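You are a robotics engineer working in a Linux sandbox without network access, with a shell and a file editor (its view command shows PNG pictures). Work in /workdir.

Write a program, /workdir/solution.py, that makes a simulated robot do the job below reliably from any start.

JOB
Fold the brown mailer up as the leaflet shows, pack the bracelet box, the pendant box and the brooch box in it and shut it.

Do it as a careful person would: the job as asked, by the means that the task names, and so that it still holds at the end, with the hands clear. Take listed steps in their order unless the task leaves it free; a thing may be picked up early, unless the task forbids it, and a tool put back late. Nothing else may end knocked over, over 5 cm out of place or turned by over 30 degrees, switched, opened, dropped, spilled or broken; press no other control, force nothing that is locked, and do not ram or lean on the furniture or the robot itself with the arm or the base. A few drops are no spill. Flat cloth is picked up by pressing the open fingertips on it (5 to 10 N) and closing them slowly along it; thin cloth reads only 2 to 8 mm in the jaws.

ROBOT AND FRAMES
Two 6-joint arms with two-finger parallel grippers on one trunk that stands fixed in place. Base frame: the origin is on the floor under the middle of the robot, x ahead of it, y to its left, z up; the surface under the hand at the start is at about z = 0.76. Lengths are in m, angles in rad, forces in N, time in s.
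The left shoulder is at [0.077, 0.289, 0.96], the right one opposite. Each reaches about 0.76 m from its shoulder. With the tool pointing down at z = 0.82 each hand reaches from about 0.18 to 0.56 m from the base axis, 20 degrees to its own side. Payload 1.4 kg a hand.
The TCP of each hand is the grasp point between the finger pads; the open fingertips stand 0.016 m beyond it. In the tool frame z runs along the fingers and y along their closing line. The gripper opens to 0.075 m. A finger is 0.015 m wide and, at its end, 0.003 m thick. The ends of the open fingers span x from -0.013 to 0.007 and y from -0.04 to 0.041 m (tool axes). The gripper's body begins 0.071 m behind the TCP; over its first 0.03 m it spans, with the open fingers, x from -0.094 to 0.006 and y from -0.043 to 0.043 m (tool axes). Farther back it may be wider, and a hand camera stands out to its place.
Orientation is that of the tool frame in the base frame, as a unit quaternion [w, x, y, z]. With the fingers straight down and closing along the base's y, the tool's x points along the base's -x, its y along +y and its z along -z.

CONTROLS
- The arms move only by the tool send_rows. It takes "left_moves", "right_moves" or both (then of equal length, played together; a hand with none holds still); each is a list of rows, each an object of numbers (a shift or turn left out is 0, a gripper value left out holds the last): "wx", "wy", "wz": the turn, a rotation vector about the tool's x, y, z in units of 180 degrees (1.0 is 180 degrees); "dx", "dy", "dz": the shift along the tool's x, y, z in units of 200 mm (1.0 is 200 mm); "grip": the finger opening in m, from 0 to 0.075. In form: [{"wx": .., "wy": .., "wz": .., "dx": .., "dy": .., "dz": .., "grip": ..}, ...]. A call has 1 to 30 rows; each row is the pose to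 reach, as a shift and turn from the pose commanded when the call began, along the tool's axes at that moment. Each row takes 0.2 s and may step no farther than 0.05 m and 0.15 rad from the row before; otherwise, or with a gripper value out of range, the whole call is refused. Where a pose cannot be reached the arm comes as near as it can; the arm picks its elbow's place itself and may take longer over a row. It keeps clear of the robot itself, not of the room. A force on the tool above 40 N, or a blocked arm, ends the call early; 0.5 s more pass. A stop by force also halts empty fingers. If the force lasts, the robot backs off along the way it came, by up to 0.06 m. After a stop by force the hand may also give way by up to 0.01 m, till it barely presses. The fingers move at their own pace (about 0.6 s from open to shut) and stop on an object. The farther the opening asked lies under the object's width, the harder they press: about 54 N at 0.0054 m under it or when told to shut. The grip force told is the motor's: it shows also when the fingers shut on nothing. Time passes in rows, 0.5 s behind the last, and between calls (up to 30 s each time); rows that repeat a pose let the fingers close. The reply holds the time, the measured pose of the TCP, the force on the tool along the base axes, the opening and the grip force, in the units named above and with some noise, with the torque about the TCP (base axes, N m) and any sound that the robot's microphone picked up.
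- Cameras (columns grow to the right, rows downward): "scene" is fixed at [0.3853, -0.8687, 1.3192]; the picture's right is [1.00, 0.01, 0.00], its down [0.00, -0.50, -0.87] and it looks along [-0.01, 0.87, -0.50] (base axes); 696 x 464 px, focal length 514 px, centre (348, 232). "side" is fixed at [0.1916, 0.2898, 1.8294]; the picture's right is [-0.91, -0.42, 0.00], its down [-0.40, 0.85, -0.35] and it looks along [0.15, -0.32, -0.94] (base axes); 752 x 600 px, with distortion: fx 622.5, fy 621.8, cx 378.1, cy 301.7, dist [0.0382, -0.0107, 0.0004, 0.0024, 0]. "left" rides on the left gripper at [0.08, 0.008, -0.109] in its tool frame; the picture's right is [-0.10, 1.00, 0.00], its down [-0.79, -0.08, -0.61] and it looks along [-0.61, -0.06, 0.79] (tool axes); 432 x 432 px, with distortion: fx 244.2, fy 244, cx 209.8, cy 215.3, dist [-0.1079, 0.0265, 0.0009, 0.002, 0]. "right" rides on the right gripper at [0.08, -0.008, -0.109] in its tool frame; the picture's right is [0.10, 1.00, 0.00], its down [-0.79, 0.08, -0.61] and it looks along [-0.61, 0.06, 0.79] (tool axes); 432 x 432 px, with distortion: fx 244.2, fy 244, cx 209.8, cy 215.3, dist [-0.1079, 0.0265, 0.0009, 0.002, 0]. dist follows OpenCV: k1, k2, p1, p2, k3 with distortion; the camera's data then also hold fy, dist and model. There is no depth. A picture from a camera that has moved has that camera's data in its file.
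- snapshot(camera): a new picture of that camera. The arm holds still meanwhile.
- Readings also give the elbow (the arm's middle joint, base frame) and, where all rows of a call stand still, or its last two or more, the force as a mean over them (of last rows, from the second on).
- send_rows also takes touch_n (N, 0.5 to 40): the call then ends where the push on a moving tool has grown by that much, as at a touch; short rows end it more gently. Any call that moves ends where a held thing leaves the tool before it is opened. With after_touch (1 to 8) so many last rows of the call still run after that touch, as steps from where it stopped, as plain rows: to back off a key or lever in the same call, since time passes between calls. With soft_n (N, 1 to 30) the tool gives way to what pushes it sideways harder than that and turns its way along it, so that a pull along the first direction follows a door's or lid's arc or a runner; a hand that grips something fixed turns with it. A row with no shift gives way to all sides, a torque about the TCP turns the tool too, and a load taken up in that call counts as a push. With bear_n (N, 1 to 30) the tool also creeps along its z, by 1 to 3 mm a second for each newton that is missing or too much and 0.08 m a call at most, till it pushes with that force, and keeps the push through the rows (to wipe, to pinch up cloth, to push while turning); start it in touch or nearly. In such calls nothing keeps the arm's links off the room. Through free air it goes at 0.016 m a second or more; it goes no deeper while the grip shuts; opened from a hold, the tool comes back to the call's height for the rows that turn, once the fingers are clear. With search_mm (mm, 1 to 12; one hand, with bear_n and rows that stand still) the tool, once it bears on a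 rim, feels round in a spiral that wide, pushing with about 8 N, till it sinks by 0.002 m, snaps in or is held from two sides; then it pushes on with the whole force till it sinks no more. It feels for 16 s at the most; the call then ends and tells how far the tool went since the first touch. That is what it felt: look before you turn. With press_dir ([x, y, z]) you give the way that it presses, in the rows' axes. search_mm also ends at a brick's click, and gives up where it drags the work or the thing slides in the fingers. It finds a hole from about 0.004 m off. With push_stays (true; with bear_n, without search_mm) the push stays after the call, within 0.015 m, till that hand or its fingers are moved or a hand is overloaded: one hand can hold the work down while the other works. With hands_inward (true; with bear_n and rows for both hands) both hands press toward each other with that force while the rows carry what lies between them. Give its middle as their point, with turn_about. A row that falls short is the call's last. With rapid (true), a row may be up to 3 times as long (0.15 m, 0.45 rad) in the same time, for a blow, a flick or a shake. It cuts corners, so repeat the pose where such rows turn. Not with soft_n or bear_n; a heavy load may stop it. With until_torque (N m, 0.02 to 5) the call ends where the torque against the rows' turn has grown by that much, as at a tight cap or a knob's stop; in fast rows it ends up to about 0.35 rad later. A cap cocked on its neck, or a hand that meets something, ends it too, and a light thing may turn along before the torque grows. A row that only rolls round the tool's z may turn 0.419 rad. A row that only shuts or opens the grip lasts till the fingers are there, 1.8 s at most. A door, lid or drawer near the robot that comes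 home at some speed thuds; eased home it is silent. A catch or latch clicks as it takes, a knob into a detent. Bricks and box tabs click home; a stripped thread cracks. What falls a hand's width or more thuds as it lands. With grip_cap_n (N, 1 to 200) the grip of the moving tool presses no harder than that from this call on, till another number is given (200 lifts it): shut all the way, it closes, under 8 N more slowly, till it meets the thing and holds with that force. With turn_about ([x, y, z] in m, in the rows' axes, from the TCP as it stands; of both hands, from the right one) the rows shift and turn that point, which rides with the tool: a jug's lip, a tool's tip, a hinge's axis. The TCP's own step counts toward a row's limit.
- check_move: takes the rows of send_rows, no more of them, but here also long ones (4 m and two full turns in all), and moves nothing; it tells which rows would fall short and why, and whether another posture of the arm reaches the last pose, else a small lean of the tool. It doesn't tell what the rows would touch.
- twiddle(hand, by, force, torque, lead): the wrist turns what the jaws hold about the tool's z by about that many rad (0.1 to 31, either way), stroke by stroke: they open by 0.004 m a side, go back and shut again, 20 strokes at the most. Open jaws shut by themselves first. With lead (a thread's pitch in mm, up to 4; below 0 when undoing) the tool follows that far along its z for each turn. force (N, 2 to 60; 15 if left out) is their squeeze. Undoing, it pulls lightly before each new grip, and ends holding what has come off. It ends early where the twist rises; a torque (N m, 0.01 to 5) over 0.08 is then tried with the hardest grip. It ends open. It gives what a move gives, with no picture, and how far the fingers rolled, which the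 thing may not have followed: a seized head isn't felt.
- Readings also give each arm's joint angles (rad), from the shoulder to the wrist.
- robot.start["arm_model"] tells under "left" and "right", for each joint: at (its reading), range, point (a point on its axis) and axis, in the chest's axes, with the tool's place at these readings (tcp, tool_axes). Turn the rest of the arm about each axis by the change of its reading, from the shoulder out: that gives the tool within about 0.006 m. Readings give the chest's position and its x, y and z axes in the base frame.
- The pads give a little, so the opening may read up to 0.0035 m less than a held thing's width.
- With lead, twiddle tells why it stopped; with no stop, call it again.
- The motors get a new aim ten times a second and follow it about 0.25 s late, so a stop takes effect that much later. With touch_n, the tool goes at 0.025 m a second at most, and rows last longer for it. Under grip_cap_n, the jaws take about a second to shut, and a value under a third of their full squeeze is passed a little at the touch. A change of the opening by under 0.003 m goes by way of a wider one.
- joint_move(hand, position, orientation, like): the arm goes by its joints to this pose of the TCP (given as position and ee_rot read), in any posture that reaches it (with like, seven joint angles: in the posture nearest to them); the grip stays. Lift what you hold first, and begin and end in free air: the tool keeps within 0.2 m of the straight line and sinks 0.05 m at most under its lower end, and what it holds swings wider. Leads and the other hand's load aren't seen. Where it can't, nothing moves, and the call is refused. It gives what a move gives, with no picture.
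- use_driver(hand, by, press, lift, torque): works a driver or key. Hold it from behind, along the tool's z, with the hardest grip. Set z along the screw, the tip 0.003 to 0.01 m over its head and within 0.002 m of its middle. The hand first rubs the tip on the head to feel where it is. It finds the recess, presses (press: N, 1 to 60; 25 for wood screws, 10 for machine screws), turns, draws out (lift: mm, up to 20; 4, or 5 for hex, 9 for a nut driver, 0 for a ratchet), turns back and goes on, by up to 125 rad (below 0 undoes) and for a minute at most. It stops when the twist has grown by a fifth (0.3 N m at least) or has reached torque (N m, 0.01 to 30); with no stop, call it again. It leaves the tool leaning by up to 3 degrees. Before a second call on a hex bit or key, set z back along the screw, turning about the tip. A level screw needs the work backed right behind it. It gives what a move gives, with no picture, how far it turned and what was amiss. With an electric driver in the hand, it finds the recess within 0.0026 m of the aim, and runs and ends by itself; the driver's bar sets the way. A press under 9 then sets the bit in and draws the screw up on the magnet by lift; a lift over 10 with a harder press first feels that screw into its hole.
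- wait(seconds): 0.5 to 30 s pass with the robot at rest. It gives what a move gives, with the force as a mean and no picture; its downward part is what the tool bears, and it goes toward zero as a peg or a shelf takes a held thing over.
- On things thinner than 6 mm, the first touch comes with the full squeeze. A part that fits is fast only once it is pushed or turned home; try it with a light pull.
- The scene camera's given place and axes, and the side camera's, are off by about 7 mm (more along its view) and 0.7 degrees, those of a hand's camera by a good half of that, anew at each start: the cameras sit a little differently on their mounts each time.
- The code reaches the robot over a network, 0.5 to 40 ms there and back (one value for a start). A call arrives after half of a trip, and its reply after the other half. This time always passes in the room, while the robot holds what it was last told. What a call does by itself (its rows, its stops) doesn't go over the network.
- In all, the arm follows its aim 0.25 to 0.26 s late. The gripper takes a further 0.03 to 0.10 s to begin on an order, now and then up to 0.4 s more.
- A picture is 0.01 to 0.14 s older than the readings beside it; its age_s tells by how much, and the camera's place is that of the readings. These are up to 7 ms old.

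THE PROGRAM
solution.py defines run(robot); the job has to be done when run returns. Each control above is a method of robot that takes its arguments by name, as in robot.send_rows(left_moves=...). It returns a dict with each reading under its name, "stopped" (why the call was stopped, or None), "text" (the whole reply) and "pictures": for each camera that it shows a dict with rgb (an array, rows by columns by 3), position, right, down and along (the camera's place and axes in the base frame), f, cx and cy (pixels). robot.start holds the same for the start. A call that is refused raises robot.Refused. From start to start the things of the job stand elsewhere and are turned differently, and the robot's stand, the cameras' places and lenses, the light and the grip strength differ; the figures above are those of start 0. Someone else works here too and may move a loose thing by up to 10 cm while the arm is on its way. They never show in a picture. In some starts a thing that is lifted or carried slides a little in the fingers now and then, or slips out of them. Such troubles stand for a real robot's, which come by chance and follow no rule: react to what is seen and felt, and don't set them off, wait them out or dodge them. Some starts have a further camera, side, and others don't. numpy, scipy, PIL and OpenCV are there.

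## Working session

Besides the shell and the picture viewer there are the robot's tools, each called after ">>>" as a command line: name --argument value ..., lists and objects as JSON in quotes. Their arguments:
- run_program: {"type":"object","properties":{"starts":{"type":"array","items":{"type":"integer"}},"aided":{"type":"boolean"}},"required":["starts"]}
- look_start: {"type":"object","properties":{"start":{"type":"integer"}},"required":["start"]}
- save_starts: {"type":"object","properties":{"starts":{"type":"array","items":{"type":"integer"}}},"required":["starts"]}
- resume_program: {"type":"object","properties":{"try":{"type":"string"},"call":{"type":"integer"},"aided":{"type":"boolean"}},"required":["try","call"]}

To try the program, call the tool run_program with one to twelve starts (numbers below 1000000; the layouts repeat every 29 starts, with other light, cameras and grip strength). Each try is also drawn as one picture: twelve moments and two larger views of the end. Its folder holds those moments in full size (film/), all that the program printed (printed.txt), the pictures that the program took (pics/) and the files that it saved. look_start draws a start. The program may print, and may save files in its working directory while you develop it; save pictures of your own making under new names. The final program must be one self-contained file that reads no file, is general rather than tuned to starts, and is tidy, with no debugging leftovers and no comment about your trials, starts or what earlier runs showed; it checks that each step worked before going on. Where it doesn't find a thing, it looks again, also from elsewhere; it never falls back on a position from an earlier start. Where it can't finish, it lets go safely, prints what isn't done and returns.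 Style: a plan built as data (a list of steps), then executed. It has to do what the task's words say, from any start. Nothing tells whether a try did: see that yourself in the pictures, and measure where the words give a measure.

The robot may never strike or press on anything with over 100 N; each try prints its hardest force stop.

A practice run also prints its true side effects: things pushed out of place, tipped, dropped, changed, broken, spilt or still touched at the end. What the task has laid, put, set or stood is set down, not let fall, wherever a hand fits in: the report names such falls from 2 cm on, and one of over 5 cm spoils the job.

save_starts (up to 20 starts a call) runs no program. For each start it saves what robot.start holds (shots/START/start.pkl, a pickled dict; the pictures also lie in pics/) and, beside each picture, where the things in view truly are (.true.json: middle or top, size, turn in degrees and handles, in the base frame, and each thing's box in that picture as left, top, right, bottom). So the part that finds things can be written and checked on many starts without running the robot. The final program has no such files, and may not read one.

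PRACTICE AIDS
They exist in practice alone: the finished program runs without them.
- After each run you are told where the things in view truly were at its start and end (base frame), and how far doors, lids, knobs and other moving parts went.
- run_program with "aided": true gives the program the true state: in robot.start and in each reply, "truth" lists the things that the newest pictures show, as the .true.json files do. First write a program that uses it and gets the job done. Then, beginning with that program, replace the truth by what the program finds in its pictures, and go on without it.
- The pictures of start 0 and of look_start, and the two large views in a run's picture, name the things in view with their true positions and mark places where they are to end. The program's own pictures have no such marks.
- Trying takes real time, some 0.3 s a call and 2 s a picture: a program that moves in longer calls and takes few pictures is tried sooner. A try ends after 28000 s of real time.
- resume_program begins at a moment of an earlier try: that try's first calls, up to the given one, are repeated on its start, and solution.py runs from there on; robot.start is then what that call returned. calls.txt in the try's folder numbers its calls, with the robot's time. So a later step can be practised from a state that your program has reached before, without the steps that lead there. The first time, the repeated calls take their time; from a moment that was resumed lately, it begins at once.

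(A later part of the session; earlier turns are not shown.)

```bash
cd /workdir; wc -l src/* dev/*.py dev/*.sh; cat src/a_geom.py src/b_card.py
```

```text
   212 src/a_geom.py
    86 src/b_card.py
   382 src/c_vision.py
   351 src/d_motion.py
   262 src/e_strokes.py
   144 src/f_look.py
   472 src/g_job.py
    74 src/h_plan.py
    34 dev/calfit.py
    36 dev/calfit2.py
    45 dev/common.py
     5 dev/crop.py
    50 dev/dry.py
     8 dev/ed.py
    19 dev/edge.py
    33 dev/exp1.py
    29 dev/feas.py
    35 dev/fitcol.py
    60 dev/flat0.py
     7 dev/flow.py
    23 dev/flow1.py
   107 dev/harness.py
    71 dev/kin.py
    14 dev/maps.py
    13 dev/maps2.py
    16 dev/mkcal.py
     7 dev/q.py
   167 dev/rig0.py
    15 dev/show.py
  1983 dev/sol.py
    16 dev/t_cal.py
    24 dev/t_col.py
    12 dev/t_find.py
    30 dev/tips.py
     6 dev/tr.py
    38 dev/try.py
     5 dev/tt.py
     8 dev/vw.py
    19 dev/why.py
     1 dev/build.sh
     2 dev/dryall.sh
     2 dev/f.sh
     1 dev/last.sh
     6 dev/mk.sh
     1 dev/o.sh
     1 dev/outs.sh
     2 dev/s.sh
  4934 total
"""Folds the brown mailer, packs the three jewellery boxes in it and shuts it.

Lengths are in mm, forces in N, joint angles in rad and all other angles in degrees.
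The mailer's frame has its origin under the middle of its floor, X towards the lid and Y to the left.
"""
from collections import Counter
from contextlib import suppress
from dataclasses import dataclass, field, replace
from itertools import chain, islice
from typing import Callable

import cv2
import numpy as np
from scipy.optimize import least_squares
from scipy.spatial import KDTree
from scipy.spatial.transform import Rotation

TABLE = 760.0
BOX_SIZES = {"bracelet box": (150, 42, 19), "pendant box": (80, 54, 19), "brooch box": (54, 54, 19)}
SIGN = {"left": 1, "right": -1}
OTHER = {"left": "right", "right": "left"}
EX, EY, EZ = np.eye(3)


class Failed(Exception):
    """A step could not be done."""


# ---------------------------------------------------------------- geometry

def rot(vector):
    vector = np.array(vector, float)
    return Rotation.from_rotvec(vector.reshape(-1, 3)).as_matrix().reshape(vector.shape + (3,))


def turn(axis, degrees):
    return rot(np.radians(degrees)[..., None] * axis)


def rotvec(R):
    return Rotation.from_matrix(R.reshape(-1, 3, 3)).as_rotvec().reshape(R.shape[:-1])


def spin(R, vector):
    return np.einsum("...ab,...b->...a", R[..., :3, :3], vector)


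def pose(R=np.eye(3), p=(0, 0, 0)):
    T = np.zeros(np.broadcast_shapes(np.shape(R)[:-2], np.shape(p)[:-1]) + (4, 4))
    T[..., :3, :3], T[..., :3, 3], T[..., 3, 3] = R, p, 1
    return T


def inv(T):
    R = np.swapaxes(T[..., :3, :3], -1, -2)
    return pose(R, -spin(R, T[..., :3, 3]))


def put(T, points):
    return spin(T, points) + T[..., :3, 3]


def about(axis, point, degrees):
    R = turn(axis, degrees)
    return pose(R, point - spin(R, point))


def between(first, last, share):
    """Tool axes part of the way from the first to the last."""
    return first @ rot(rotvec(np.swapaxes(first, -1, -2) @ last) * np.asarray(share)[..., None])


def nudge(six):
    return pose(rot(six[..., :3]), six[..., 3:6])


def placed(x, y, heading):
    return pose(turn(EZ, heading), np.stack(np.broadcast_arrays(x, y, TABLE), -1))


def norm(vectors):
    return np.linalg.norm(vectors, axis=-1)


def unit(vectors):
    return vectors / np.maximum(norm(vectors), 1e-9)[..., None]


def box_distance(points, low, high):
    beyond = np.maximum(np.subtract(low, points), np.subtract(points, high))
    return norm(np.maximum(beyond, 0)) + np.minimum(beyond.max(-1), 0)


def distance_to_box(points, name, where):
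    half = np.divide(BOX_SIZES[name], 2)
    return box_distance(put(inv(where), points), -half, half)


# ---------------------------------------------------------------- the arms

JOINT_POINTS = np.array([[0, 0, 0], [20, 0, 0], [20, 0, 264], [265, 0, 324], [339, 0, 324], [339, 0, 324.0]])
JOINT_AXES = np.array([EZ, EY, EY, EY, EZ, EX])
JOINT_LOW = np.array([-2.58, -1.535, -1.0, -1.535, -1.535, -2.059])
JOINT_HIGH = np.array([2.58, 2.059, 1.483, 1.535, 1.535, 2.059])
JOINT_STIFFNESS = np.array([250, 330, 330, 14, 15, 12.0])  # N m / rad
TCP_AT_ZERO = pose([[0, 0, 1], [0, 1, 0], [-1, 0, 0]], (505.3, 0, 280))
LINK_MASSES = [(1, 1.47, (20, 0, 130)), (2, 0.98, (140, 0, 318)), (3, 0.47, (320, 0, 378)),
               (4, 0.40, (375, 0, 328)), (5, 0.70, (420, 0, 324))]
DOWN = np.diag([-1.0, 1, -1])
TIP = np.array([3, 0, 16.0])
PAD = np.array([2, 0, -4.0])
WIDE = 75.0

# How a real arm differs from its readings: joint offsets, camera mount, arm mount, sag under load.
TRIM_MEAN = np.r_[0, .012, 0, 0, 0, 0, [0] * 6, 0, -.024, 0, 0, 0, -3, 0, .0008, .0005, .008, .015, 0]
TRIM_SPREAD = np.r_[.01, .012, .01, .05, .03, .05, [.005] * 3, [4] * 3, .004, .01, 0, 15, 5, 4,
                    0, .0003, .0003, .004, .002, 0]

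# Balls (x, y, z, radius) that cover one shut finger, the rest of the hand and the arm's links.
FINGER_BALLS = np.array([(3, 1, 13, 3), (2, 1.5, 1, 3.5), (-14, 1.5, 0, 3.5), (2, 3, -14, 4.5), (-28, 2, -15, 4),
                         (0, 5, -30, 7), (-44, 4, -31, 5), (-2, 9, -45, 9), (-30, 6, -42, 8), (-64, 8, -47, 6),
                         (-4, 13, -62, 11), (-44, 12, -62, 10), (-83, 12, -60, 8), (-4, 13, -80, 11)])
HAND_BALLS = np.array([(x, y, -84, 13) for x in (-7, -44, -81) for y in (-30, 0, 30)]
                      + [(x, y, -77, 6) for x in (-88, -62, -26, 0) for y in (-37, 37)]
                      + [(-44, 0, z, 34) for z in (-122, -165)]
                      + [(86, 0, -120, 18), (52, 0, -126, 9), (18, 0, -126, 10)], float)
LINK_BALLS = [(3, (339, 0, 390), 38), (3, (300, 0, 355), 38), (3, (265, 0, 324), 40),
              (2, (205, 0, 324), 30), (2, (150, 0, 324), 30), (2, (95, 0, 324), 32), (2, (25, 0, 280), 50)]
BALL_RADII = np.r_[np.repeat(FINGER_BALLS[:, 3], 2), HAND_BALLS[:, 3], [b[2] for b in LINK_BALLS]]
FINGER_ENDS, FINGERS = 10, 2 * len(FINGER_BALLS)


class Arm:
    """One arm: its kinematics, its calibration and what it was last told."""

    def __init__(self, side):
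        self.side = side
        self.base = np.array([60, 300 * SIGN[side], 960.0])
        self.trim = TRIM_MEAN.copy()
        self.camera = self.aim = self.pose = self.force = None
        self.gap = WIDE

    def links(self, q):
        steps = about(JOINT_AXES, JOINT_POINTS, np.degrees(q))
        frames = [pose(p=self.base)]
        for j in range(6):
            frames.append(frames[-1] @ steps[..., j, :, :])
        return np.stack(frames[1:], -3)

    def fk(self, q):
        return self.links(q)[..., 5, :, :] @ TCP_AT_ZERO

    def ik(self, T):
        """Joint angles for a TCP pose; beyond the arm's length the elbow comes out past its limit."""
        x, y, z = (T[..., :3, i] for i in range(3))
        wrist = T[..., :3, 3] - 166.3 * z - 44 * x - self.base
        swing = np.arctan2(wrist[..., 1], wrist[..., 0])
        c, s = np.cos(swing), np.sin(swing)
        bend = np.arcsin(np.clip(c * z[..., 1] - s * z[..., 0], -1, 1))
        pitch = np.arctan2(-c * z[..., 0] - s * z[..., 1], -z[..., 2]) + np.pi / 2
        out = np.hypot(wrist[..., 0], wrist[..., 1]) - 20 - 74 * np.cos(pitch)
        up = wrist[..., 2] + 74 * np.sin(pitch)
        a, b, d = 264, np.hypot(245, 60), np.hypot(out, up)
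        shoulder = np.arctan2(out, up) - np.arccos(np.clip((a * a + d * d - b * b) / (2 * a * d), -1, 1))
        elbow = np.arctan2(245, -60) - np.arccos(np.clip((a * a + b * b - d * d) / (2 * a * b), -1, 1))
        elbow = elbow - 0.1 * np.clip(d - (a + b - 2), 0, 5)
        before = rot(swing[..., None] * EZ) @ rot(pitch[..., None] * EY) @ rot(bend[..., None] * EZ)
        across = spin(np.swapaxes(before, -1, -2), y)
        roll = np.arctan2(across[..., 2], across[..., 1])
        return np.stack([swing, shoulder, elbow, pitch - shoulder - elbow, bend, roll], -1)

    @staticmethod
    def torques(frames, point, force):
        lever = point[..., None, :] - put(frames, JOINT_POINTS)
        return (np.cross(spin(frames, JOINT_AXES), lever) * np.asarray(force)[..., None, :]).sum(-1) / 1000

    def weight(self, frames):
        return sum(self.torques(frames, put(frames[..., k, :, :], centre), -9.81 * mass * EZ) * (np.arange(6) <= k)
                   for k, mass, centre in LINK_MASSES)

    def mount(self, trim):
        return pose(p=self.base) @ nudge(trim[12:18]) @ pose(p=-self.base)

    def true(self, q, trim=None):
        """Where the unloaded TCP really is at these motor angles."""
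        trim = self.trim if trim is None else trim
        return self.mount(trim) @ self.fk(q + trim[:6] + trim[18:] * self.weight(self.links(q)))

    def eye(self, q, trim=None):
        trim = self.trim if trim is None else trim
        return self.true(q, trim) @ self.camera @ nudge(trim[6:12])

    def motor(self, T, force=(0, 0, 0)):
        """Motor angles that bring the real TCP to T while the fingertips push with that force."""
        q = self.ik(inv(self.mount(self.trim)) @ T)
        frames = self.links(q)
        load = self.torques(frames, put(T, TIP), force)
        return q - self.trim[:6] - self.trim[18:] * (self.weight(frames) - load) + load / JOINT_STIFFNESS

    def balls(self, T, gap):
        both = np.tile([1, -1], len(FINGER_BALLS))
        local = np.zeros(np.shape(gap) + (FINGERS + len(HAND_BALLS), 3))
        local[...] = np.r_[np.repeat(FINGER_BALLS[:, :3], 2, 0), HAND_BALLS[:, :3]]
        local[..., :FINGERS, 1] = (local[..., :FINGERS, 1] + np.asarray(gap)[..., None] / 2) * both
        frames = self.links(self.ik(T))[..., [b[0] for b in LINK_BALLS], :, :]
        return np.concatenate([put(T[..., None, :, :], local), put(frames, [b[1] for b in LINK_BALLS])], -2)


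def joint_room(q):
    return np.minimum(q - JOINT_LOW, JOINT_HIGH - q).min(-1)


# ---------------------------------------------------------------- the mailer

CARD = 2.8


@dataclass
class Panel:
    """A flat piece of the blank; `out` points away from its crease, which lies `crease` from the origin."""
    parent: str
    out: np.ndarray
    crease: float
    outline: np.ndarray

    def __post_init__(self):
        corners = np.array(self.outline, float)
        if cv2.contourArea(corners.astype("f"), oriented=True) < 0:
            corners = corners[::-1]
        self.outline = np.c_[corners, np.full(len(corners), CARD / 2)]
        self.normals = unit(np.cross(np.roll(self.outline, -1, 0) - self.outline, EZ))
        self.offsets = (self.normals * self.outline).sum(1)
        self.axis = np.cross(self.out, EZ)
        self.pivot = self.out * self.crease + EZ * CARD / 2
        self.length = (self.outline @ self.out).max() - self.crease

    def fold(self, degrees):
        return about(self.axis, self.pivot, degrees)

    def point(self, radius, along):
        """A point of the flat blank, `radius` from the crease and at the coordinate `along` beside it."""
        return self.pivot + self.out * np.asarray(radius, float)[..., None] + np.abs(self.axis) * along

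    def outside(self, points):
        return (points @ self.normals.T - self.offsets).max(-1)


def cut_panels():
    def both_sides(half):
        return half + [(x, -y) for x, y in half[::-1]]

    def both_ends(half):
        return half + [(-x, y) for x, y in half[::-1]]

    panels = {
        "floor": Panel(None, EX, 0, both_sides([(-66.5, 108.3), (66.5, 108.3)])),
        "front wall": Panel("floor", -EX, 66.5, both_sides([(-137.3, 105), (-66.5, 105)])),
        "back wall": Panel("floor", EX, 66.5, both_sides([(66.5, 105), (137.2, 105)])),
        "lid": Panel("back wall", EX, 137.2, both_sides([(137.2, 96.5), (267, 96.5)])),
        "tuck flap": Panel("lid", EX, 267, both_sides([(267, 92), (311, 92), (321, 89), (328, 82), (331, 72)])),
    }
    ear = np.array([(69, 105), (135.8, 105), (133.5, 141), (120, 166.5), (70, 166.5)])
    wing = [(140, 96.5), (146, 116), (158, 133), (175, 147), (196, 158.5), (239, 158.5), (260, 96.5)]
    for side, s in SIGN.items():
        for name, parent, crease, outline in (
                ("front ear", "front wall", 105, ear * (-1, 1)),
                ("back ear", "back wall", 105, ear),
                ("outer wall", "floor", 108.3, both_ends([(67.7, 108.3), (67.7, 179.3)])),
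                ("wall top", f"{side} outer wall", 179.3, both_ends([(64, 179.3), (64, 186.1)])),
                ("inner wall", f"{side} wall top", 186.1, both_ends([(64, 186.1), (60.7, 254.5)])),
                ("lid wing", "lid", 96.5, wing)):
            panels[f"{side} {name}"] = Panel(parent, EY * s, crease, np.multiply(outline, (1, s)))
    return panels


PANELS = cut_panels()


def panel_frames(angles):
    """For each panel, the pose that takes points of the flat blank to the folded mailer."""
    frames = {None: np.eye(4)}
    for name, panel in PANELS.items():
        frames[name] = frames[panel.parent] @ panel.fold(angles.get(name, 0.0))
    return frames


def card_distance(points, angles, skip=()):
    """Distance from points (..., moments, balls, 3) to the card; an angle may differ from moment to moment."""
    nearest = np.inf
    frames = panel_frames(angles)
    for name, panel in PANELS.items():
        if name not in skip:
            back = inv(frames[name])
            local = points @ np.swapaxes(back[..., :3, :3], -1, -2) + back[..., None, :3, 3]
            nearest = np.minimum(nearest, np.hypot(np.maximum(panel.outside(local), 0), local[..., 2] - CARD / 2))
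    return nearest - CARD / 2
```

```bash
cd /workdir; cat src/d_motion.py
```

```text
# ---------------------------------------------------------------- moving without bumping into things

ROW_TIME = 0.2
NOWHERE = np.array([3000.0, 0, 0])
ROBOT_BODY = [((-150, -470, 800), (165, 470, 858)), ((-40, -40, 850), (40, 40, 1600)),
              ((10, 250, 850), (125, 350, 1000)), ((10, -350, 850), (125, -250, 1000))]


def tight(room, least, plenty):
    """0 where there is plenty of room, 1 where there is just enough, and more below that."""
    return np.maximum((plenty - room) / (plenty - least), 0) ** 2


def pointing(roll, lean, towards):
    """Tool axes: fingers down, rolled, and with the wrist leaning towards that compass direction."""
    return turn(spin(turn(EZ, towards), EY), lean) @ turn(EZ, roll) @ DOWN


def tip_at(R, point, tip=TIP):
    return pose(R, point - spin(R, tip))


@dataclass
class Stroke:
    """The ways in which a hand could make one movement; poses and forces are in the mailer's frame."""
    side: str
    poses: np.ndarray  # ways x moments x 4 x 4
    cost: np.ndarray
    gaps: np.ndarray = 0.0
    forces: np.ndarray = 0.0
    angles: dict = field(default_factory=dict)
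    touches: tuple = ()
    shifts: np.ndarray = field(default_factory=pose)  # where the mailer has got to at each moment
    pins: bool = False  # whether the fingertips need the table under them

    def __post_init__(self):
        moments = self.poses.shape[-3]
        self.shifts = np.broadcast_to(self.shifts, (moments, 4, 4))
        self.gaps = np.broadcast_to(self.gaps, moments).astype(float)
        self.forces = np.broadcast_to(self.forces, (moments, 3)).astype(float)

    def way(self, index):
        return replace(self, poses=self.poses[index], cost=self.cost[index])

    def after(self, moment):
        return Stroke(self.side, self.poses[moment:], self.cost, self.gaps[moment:], self.forces[moment:])


class Rig:
    """The two arms and what is known about the things around them."""

    def __init__(self, robot):
        self.robot = robot
        self.reply = robot.start
        self.arms = {side: Arm(side) for side in SIGN}
        self.random = np.random.default_rng(0)
        self.place = NOWHERE
        self.table_edges = np.array([[1.0, 0, 0]])
        self.angles = {name: 0.0 for name in PANELS if name != "floor"}
        self.boxes = {}
        self.carried = {}
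        self.clicks = 0
        for side in SIGN:
            self.take_readings_as_aim(side)

    @property
    def frame(self):
        return placed(*self.place)

    def table_room(self, points):
        """How far inside the table's edges these points of the base frame lie."""
        return (points[..., :2] @ self.table_edges[:, :2].T - self.table_edges[:, 2]).min(-1)

    def read_pose(self, side):
        w, x, y, z = self.reply[f"{side}_ee_rot"]
        return pose(Rotation.from_quat([x, y, z, w]).as_matrix(), np.multiply(self.reply[f"{side}_position"], 1000))

    def read_joints(self, side):
        return self.arms[side].ik(self.read_pose(side))

    def read_force(self, side):
        """The push of that hand on its work, in the mailer's axes."""
        return -spin(inv(self.frame), self.reply.get(f"{side}_mean force", self.reply[f"{side}_force"]))

    def read_gap(self, side):
        return self.reply[f"{side}_opening"] * 1000

    def hand(self, side):
        """Where that hand is, in the mailer's frame."""
        return inv(self.frame) @ self.arms[side].true(self.read_joints(side))

    def take_readings_as_aim(self, side):
        arm = self.arms[side]
        arm.aim, arm.force = self.read_pose(side), np.zeros(3)
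        arm.pose = arm.true(self.read_joints(side))

    def wait(self, seconds):
        self.hear(self.robot.wait(seconds=seconds))

    def hear(self, reply):
        self.reply = reply
        self.clicks += str(reply.get("heard")).count("click")

    def play(self, tracks, rest=0, **options):
        """Sends rows of motor angles and finger gaps for one or both arms, splitting rows that are too long."""
        pieces, rows = 1, {}
        for side, (q, gaps) in tracks.items():
            arm = self.arms[side]
            q = np.r_[[arm.ik(arm.aim)], np.clip(q, JOINT_LOW + .004, JOINT_HIGH - .004)]
            steps = inv(arm.fk(q[:-1])) @ arm.fk(q[1:])
            pieces = np.maximum(pieces, np.maximum(norm(steps[:, :3, 3]) / 48, norm(rotvec(steps[:, :3, :3])) / .144))
            rows[side] = np.c_[q, np.r_[arm.gap, gaps]]
        ends = np.r_[0, np.cumsum(np.ceil(pieces))]
        order = np.arange(1, ends[-1] + rest + 1)
        while len(order):
            part, moves = np.array_split(order, -(-len(order) // 30))[0], {}
            for side in tracks:
                arm = self.arms[side]
                *q, gaps = (np.interp(part, ends, column) for column in rows[side].T)
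                aims = arm.fk(np.transpose(q))
                steps = inv(arm.aim) @ aims
                table = np.c_[rotvec(steps[:, :3, :3]) / np.pi, steps[:, :3, 3] / 200, np.clip(gaps / 1000, 0, .075)]
                moves[f"{side}_moves"] = [dict(zip(("wx", "wy", "wz", "dx", "dy", "dz", "grip"), row))
                                          for row in table.tolist()]
                arm.aim, arm.gap = aims[-1], gaps[-1]
            order = order[self.send(list(tracks), len(part), **moves, **options):]

    def send(self, sides, count, **arguments):
        """Gives the number of rows that are done; card that brushes past the fingers is no reason to give up."""
        try:
            self.hear(self.robot.send_rows(**arguments))
            stop, short = self.reply["stopped"], any("out of reach" in key for key in self.reply)
        except self.robot.Refused as refusal:
            stop, short = str(refusal), True
        if short:
            for side in sides:
                self.settle(side)
        if stop: self.note(f"STOP {stop[:70]} {self.reply['left_force']} {self.reply['right_force']}")
        if stop and "left the tool" in stop and not (short or self.carried):
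            pressing = {side: (arm.ik(arm.aim)[None], np.array([arm.gap]))
                        for side, arm in self.arms.items() if side not in sides}
            for side, arm in self.arms.items():
                arm.aim = self.read_pose(side)
            if pressing:
                self.play(pressing)
            return max(int(stop.split()[3]) - 1, 0)
        if stop or short:
            for side in SIGN:
                self.take_readings_as_aim(side)
            raise Failed(f"an arm was stopped: {stop or 'out of reach'}")
        return count

    def settle(self, side):
        """Makes the arm's aim the place where it is, after a move was cut short."""
        try:
            self.reply = self.robot.joint_move(hand=side, position=list(self.reply[f"{side}_position"]),
                                               orientation=list(self.reply[f"{side}_ee_rot"]))
        except self.robot.Refused:
            pass
        self.take_readings_as_aim(side)

    def glide(self, goals, speed=60, rest=0, **options):
        """Moves hands in step through (poses, gaps, forces) given in the mailer's frame."""
        keys, spans = {}, 1e-3
        for side, (poses, gaps, forces) in goals.items():
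            arm = self.arms[side]
            poses = np.concatenate([[arm.pose], self.frame @ np.reshape(poses, (-1, 4, 4))])
            gaps = np.r_[arm.gap, np.broadcast_to(arm.gap if gaps is None else gaps, len(poses) - 1)]
            forces = np.r_[[arm.force], np.broadcast_to(spin(self.frame, forces), (len(poses) - 1, 3))]
            aims = arm.fk(arm.motor(poses, forces))
            steps = inv(aims[:-1]) @ aims[1:]
            spans = np.maximum(spans, np.max([norm(steps[:, :3, 3]) / speed, norm(rotvec(steps[:, :3, :3])) / .55,
                                              np.abs(np.diff(gaps)) / 60], 0))
            keys[side] = poses, gaps, forces
        times = np.r_[0, np.cumsum(spans)]
        at = np.interp(np.linspace(0, times[-1], int(times[-1] / ROW_TIME) + 2)[1:], times, np.arange(len(times)))
        i = np.minimum(at.astype(int), len(spans) - 1)
        share = (at - i)[:, None]
        tracks = {}
        for side, (poses, gaps, forces) in keys.items():
            arm = self.arms[side]
            steps = inv(poses[i]) @ poses[i + 1]
            dense = poses[i] @ pose(rot(rotvec(steps[:, :3, :3]) * share), steps[:, :3, 3] * share)
            tracks[side] = (arm.motor(dense, forces[i] + (forces[i + 1] - forces[i]) * share),
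                            np.interp(at, np.arange(len(gaps)), gaps))
            arm.pose, arm.force = poses[-1], forces[-1]
        self.play(tracks, rest, **options)

    def move(self, side, poses, gaps=None, forces=(0, 0, 0), **options):
        self.glide({side: (poses, gaps, forces)}, **options)

    def follow(self, stroke, part, **options):
        self.move(stroke.side, stroke.poses[part], stroke.gaps[part], stroke.forces[part], **options)

    def grip(self, side, gap, squeeze=200):
        arm = self.arms[side]
        self.play({side: (arm.ik(arm.aim)[None], np.array([gap], float))}, rest=3, grip_cap_n=squeeze)

    def crowding(self, side, poses, gaps, angles=None, touches=(), shifts=np.eye(4), spare=0):
        """How cramped a hand is at each of its poses (base frame), and the balls that cover its arm there."""
        balls = self.arms[side].balls(poses, gaps)
        local = put(inv(self.frame @ shifts)[..., None, :, :], balls)
        angles = {**self.angles, **(angles or {})}
        loose = np.concatenate([card_distance(local[..., :FINGERS, :], angles, touches),
                                card_distance(local[..., FINGERS:, :], angles)], -1)
        for name, where in self.boxes.items():
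            if name not in touches:
                loose = np.minimum(loose, distance_to_box(balls, name, where))
        low = local[..., 2] - BALL_RADII
        if "table" in touches:
            low = low[..., FINGER_ENDS:]
        return (self.near_body(balls) + tight(low.min(-1), 3, 8 + spare)
                + tight((loose - BALL_RADII).min(-1), 2, 8 + spare)), balls

    @staticmethod
    def near_body(balls):
        return tight((np.min([box_distance(balls, *box) for box in ROBOT_BODY], 0) - BALL_RADII).min(-1), 14, 26)

    @staticmethod
    def elbowing(balls, others):
        balls, others = np.float32(balls - (400, 0, TABLE)), np.float32(others - (400, 0, TABLE))
        square = ((balls ** 2).sum(-1)[..., :, None] + (others ** 2).sum(-1)[..., None, :]
                  - 2 * balls @ np.swapaxes(others, -1, -2))
        apart = np.sqrt(np.maximum(square, 0)) - np.float32(BALL_RADII[:, None] + BALL_RADII)
        return tight(apart.min((-1, -2)), 18, 35)

    def rate(self, stroke, keep=60):
        """The best ways of a stroke: their numbers, how cramped they are and the balls that they sweep."""
        moments = stroke.poses.shape[1]
        some = np.unique(np.linspace(0, moments - 1, min(moments, 14)).round().astype(int))
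        poses = self.frame @ stroke.poses[:, some]
        arm = self.arms[stroke.side]
        q = arm.motor(poses, spin(self.frame, stroke.forces[some]))
        strain = tight(joint_room(q).min(1), .02, .14)
        if stroke.pins:
            strain += tight(self.table_room(put(poses, TIP)).min(1), 16, 26)
        ways = np.argsort(stroke.cost + strain)[:8 * keep]
        angles = {name: a[some] if np.size(a) == moments > 1 else a for name, a in stroke.angles.items()}
        crowding, balls = self.crowding(stroke.side, poses[ways], stroke.gaps[some], angles, stroke.touches, stroke.shifts[some])
        aimed = arm.balls(arm.fk(q[ways, ::2]), stroke.gaps[some][::2])
        cramp = strain[ways] + crowding.max(1) + self.near_body(aimed).max(1)
        balls = np.concatenate([balls, aimed], 1)
        best = np.argsort(stroke.cost[ways] + cramp)[:keep]
        return ways[best], cramp[best], balls[best]

    def choose(self, first, *others, limit=4.0):
        """Picks a way for a stroke of one hand and for the strokes that the other hand makes meanwhile."""
        ways, cramp, balls = self.rate(first)
        total, picks = first.cost[ways] + cramp, []
        for stroke in others:
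            its_ways, its_cramp, its_balls = self.rate(stroke, 30)
            pair = its_cramp + np.array([self.elbowing(its_balls[:, :, None], b).max((1, 2)) for b in balls])
            best = (pair + stroke.cost[its_ways]).argmin(1)
            pair = pair[np.arange(len(ways)), best]
            total, cramp = total + pair + stroke.cost[its_ways[best]], np.maximum(cramp, pair)
            picks.append(its_ways[best])
        best = total.argmin()
        self.cramp = cramp[best], total[best]
        if cramp[best] > limit:
            raise Failed("there is no room for the hands")
        return [first.way(ways[best])] + [stroke.way(pick[best]) for stroke, pick in zip(others, picks)]

    def travel(self, side, goal, gap, rest=0):
        """Takes a hand through free air to a pose in the mailer's frame, round whatever is in the way."""
        arm, other = self.arms[side], self.arms[OTHER[side]]
        goal = self.frame @ goal
        low, high = JOINT_LOW + .01, JOINT_HIGH - .01
        start, end = arm.ik(arm.aim), np.clip(arm.motor(goal), low, high)
        others = other.balls(other.pose, other.gap)

        def route(bows, share):
            waves = np.sin(np.pi * share[:, None] * np.arange(1, 5))
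            return np.clip(start + (end - start) * share[:, None] + waves @ bows, low, high)

        def opening(share):
            return np.interp(share, (.25, .75), (arm.gap, gap))

        share = np.linspace(0, 1, 26)
        bows, spread = np.zeros((4, 6)), np.array([.25, .25, .25, .3, .3, .2]) / np.arange(1, 5)[:, None]
        for attempt in range(24):
            tries = bows + self.random.normal(size=(24, 4, 6)) * spread * np.linspace(0, 1, 24)[:, None, None] ** 2
            q = route(tries if attempt else tries[:1], share)
            poses = arm.true(q)
            cramp, balls = self.crowding(side, poses, opening(share), spare=16)
            cramp += self.elbowing(balls, others) + self.load_crowding(side, poses) + tight(joint_room(q), 0, .05)
            cramp = np.sqrt(cramp)
            excused = np.maximum(cramp[:, :1] - 6 * share, cramp[:, -1:] - 6 * share[::-1])
            worst = np.maximum(cramp - np.maximum(excused, 0), 0)
            best = (worst.max(1) + worst.mean(1) + .2 * norm(np.diff(q, axis=1)).sum(1)).argmin()
            bows = tries[best]
            if worst[best].max() < .15 + .03 * attempt:
                break
        if worst[best].max() > 1:
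            raise Failed(f"there is no free way for the {side} hand")
        share = np.linspace(0, 1, 200)
        q = route(bows, share)
        steps = inv(arm.fk(q[:-1])) @ arm.fk(q[1:])
        spans = np.max([norm(steps[:, :3, 3]) / 220, norm(rotvec(steps[:, :3, :3])) / .68,
                        np.abs(np.diff(q, axis=0)).max(1) / .9], 0)
        times = np.r_[0, np.cumsum(spans + 1e-3)]
        share = np.interp(np.linspace(0, times[-1], int(times[-1] / ROW_TIME) + 2)[1:], times, share)
        arm.pose, arm.force = goal, np.zeros(3)
        self.play({side: (route(bows, share), opening(share))}, rest)

    def load_crowding(self, side, poses):
        """How near a carried box comes to the card, the table and the robot."""
        if side not in self.carried:
            return 0
        name, held = self.carried[side]
        points = put((poses @ held)[..., None, :, :], box_points(name))
        room = np.min([card_distance(put(inv(self.frame), points), self.angles), points[..., 2] - TABLE - 20,
                       box_distance(points, *ROBOT_BODY[0])], 0)
        return tight(room.min(-1), 8, 30)

    def begin(self, stroke):
        self.travel(stroke.side, stroke.poses[0], stroke.gaps[0])

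    def feel_down(self, side, target, depth=7):
        """Lowers the fingertips until they bear on something; gives how far above the target that was."""
        self.move(side, pose(p=6 * EZ) @ target, rest=2)
        idle = np.clip(self.read_force(side)[2], -1, 1)
        for height in np.arange(0, -depth, -1.5):
            self.move(side, pose(p=height * EZ) @ target, rest=2)
            if idle - self.read_force(side)[2] > 2.2:
                return self.hand(side)[2, 3] - target[2, 3]
        raise Failed(f"the {side} hand feels nothing under it")

    def press(self, hold, force, sideways=0):
        """Sets the fingertips on the card and presses it to the table."""
        side, target = hold.side, hold.poses[0]
        self.travel(side, target @ pose(p=-35 * EZ), hold.gaps[0])
        height = self.feel_down(side, target, 14)
        hold.poses = pose(p=height * EZ) @ hold.poses
        hold.forces[0] = -.6 * force * EZ
        self.bear(hold, 0, -force * EZ + sideways)

    def bear(self, stroke, moment, force):
        """Corrects a stroke's push at one moment until the arm feels that force."""
        for _ in range(5):
            self.follow(stroke, moment, speed=40, rest=2)
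            missing = force - self.read_force(stroke.side)
            if abs(missing[2]) < 2 and norm(missing[:2]) < 1.5:
                break
            stroke.forces[moment] += np.clip(.8 * missing, -6, 6)

    def let_go(self, *holds):
        self.glide({hold.side: (hold.poses[-1], None, (0, 0, 0)) for hold in holds}, rest=1)
        self.glide({hold.side: ([pose(p=6 * EZ) @ hold.poses[-1], hold.poses[-1] @ pose(p=-35 * EZ)], None, (0, 0, 0))
                    for hold in holds})
```

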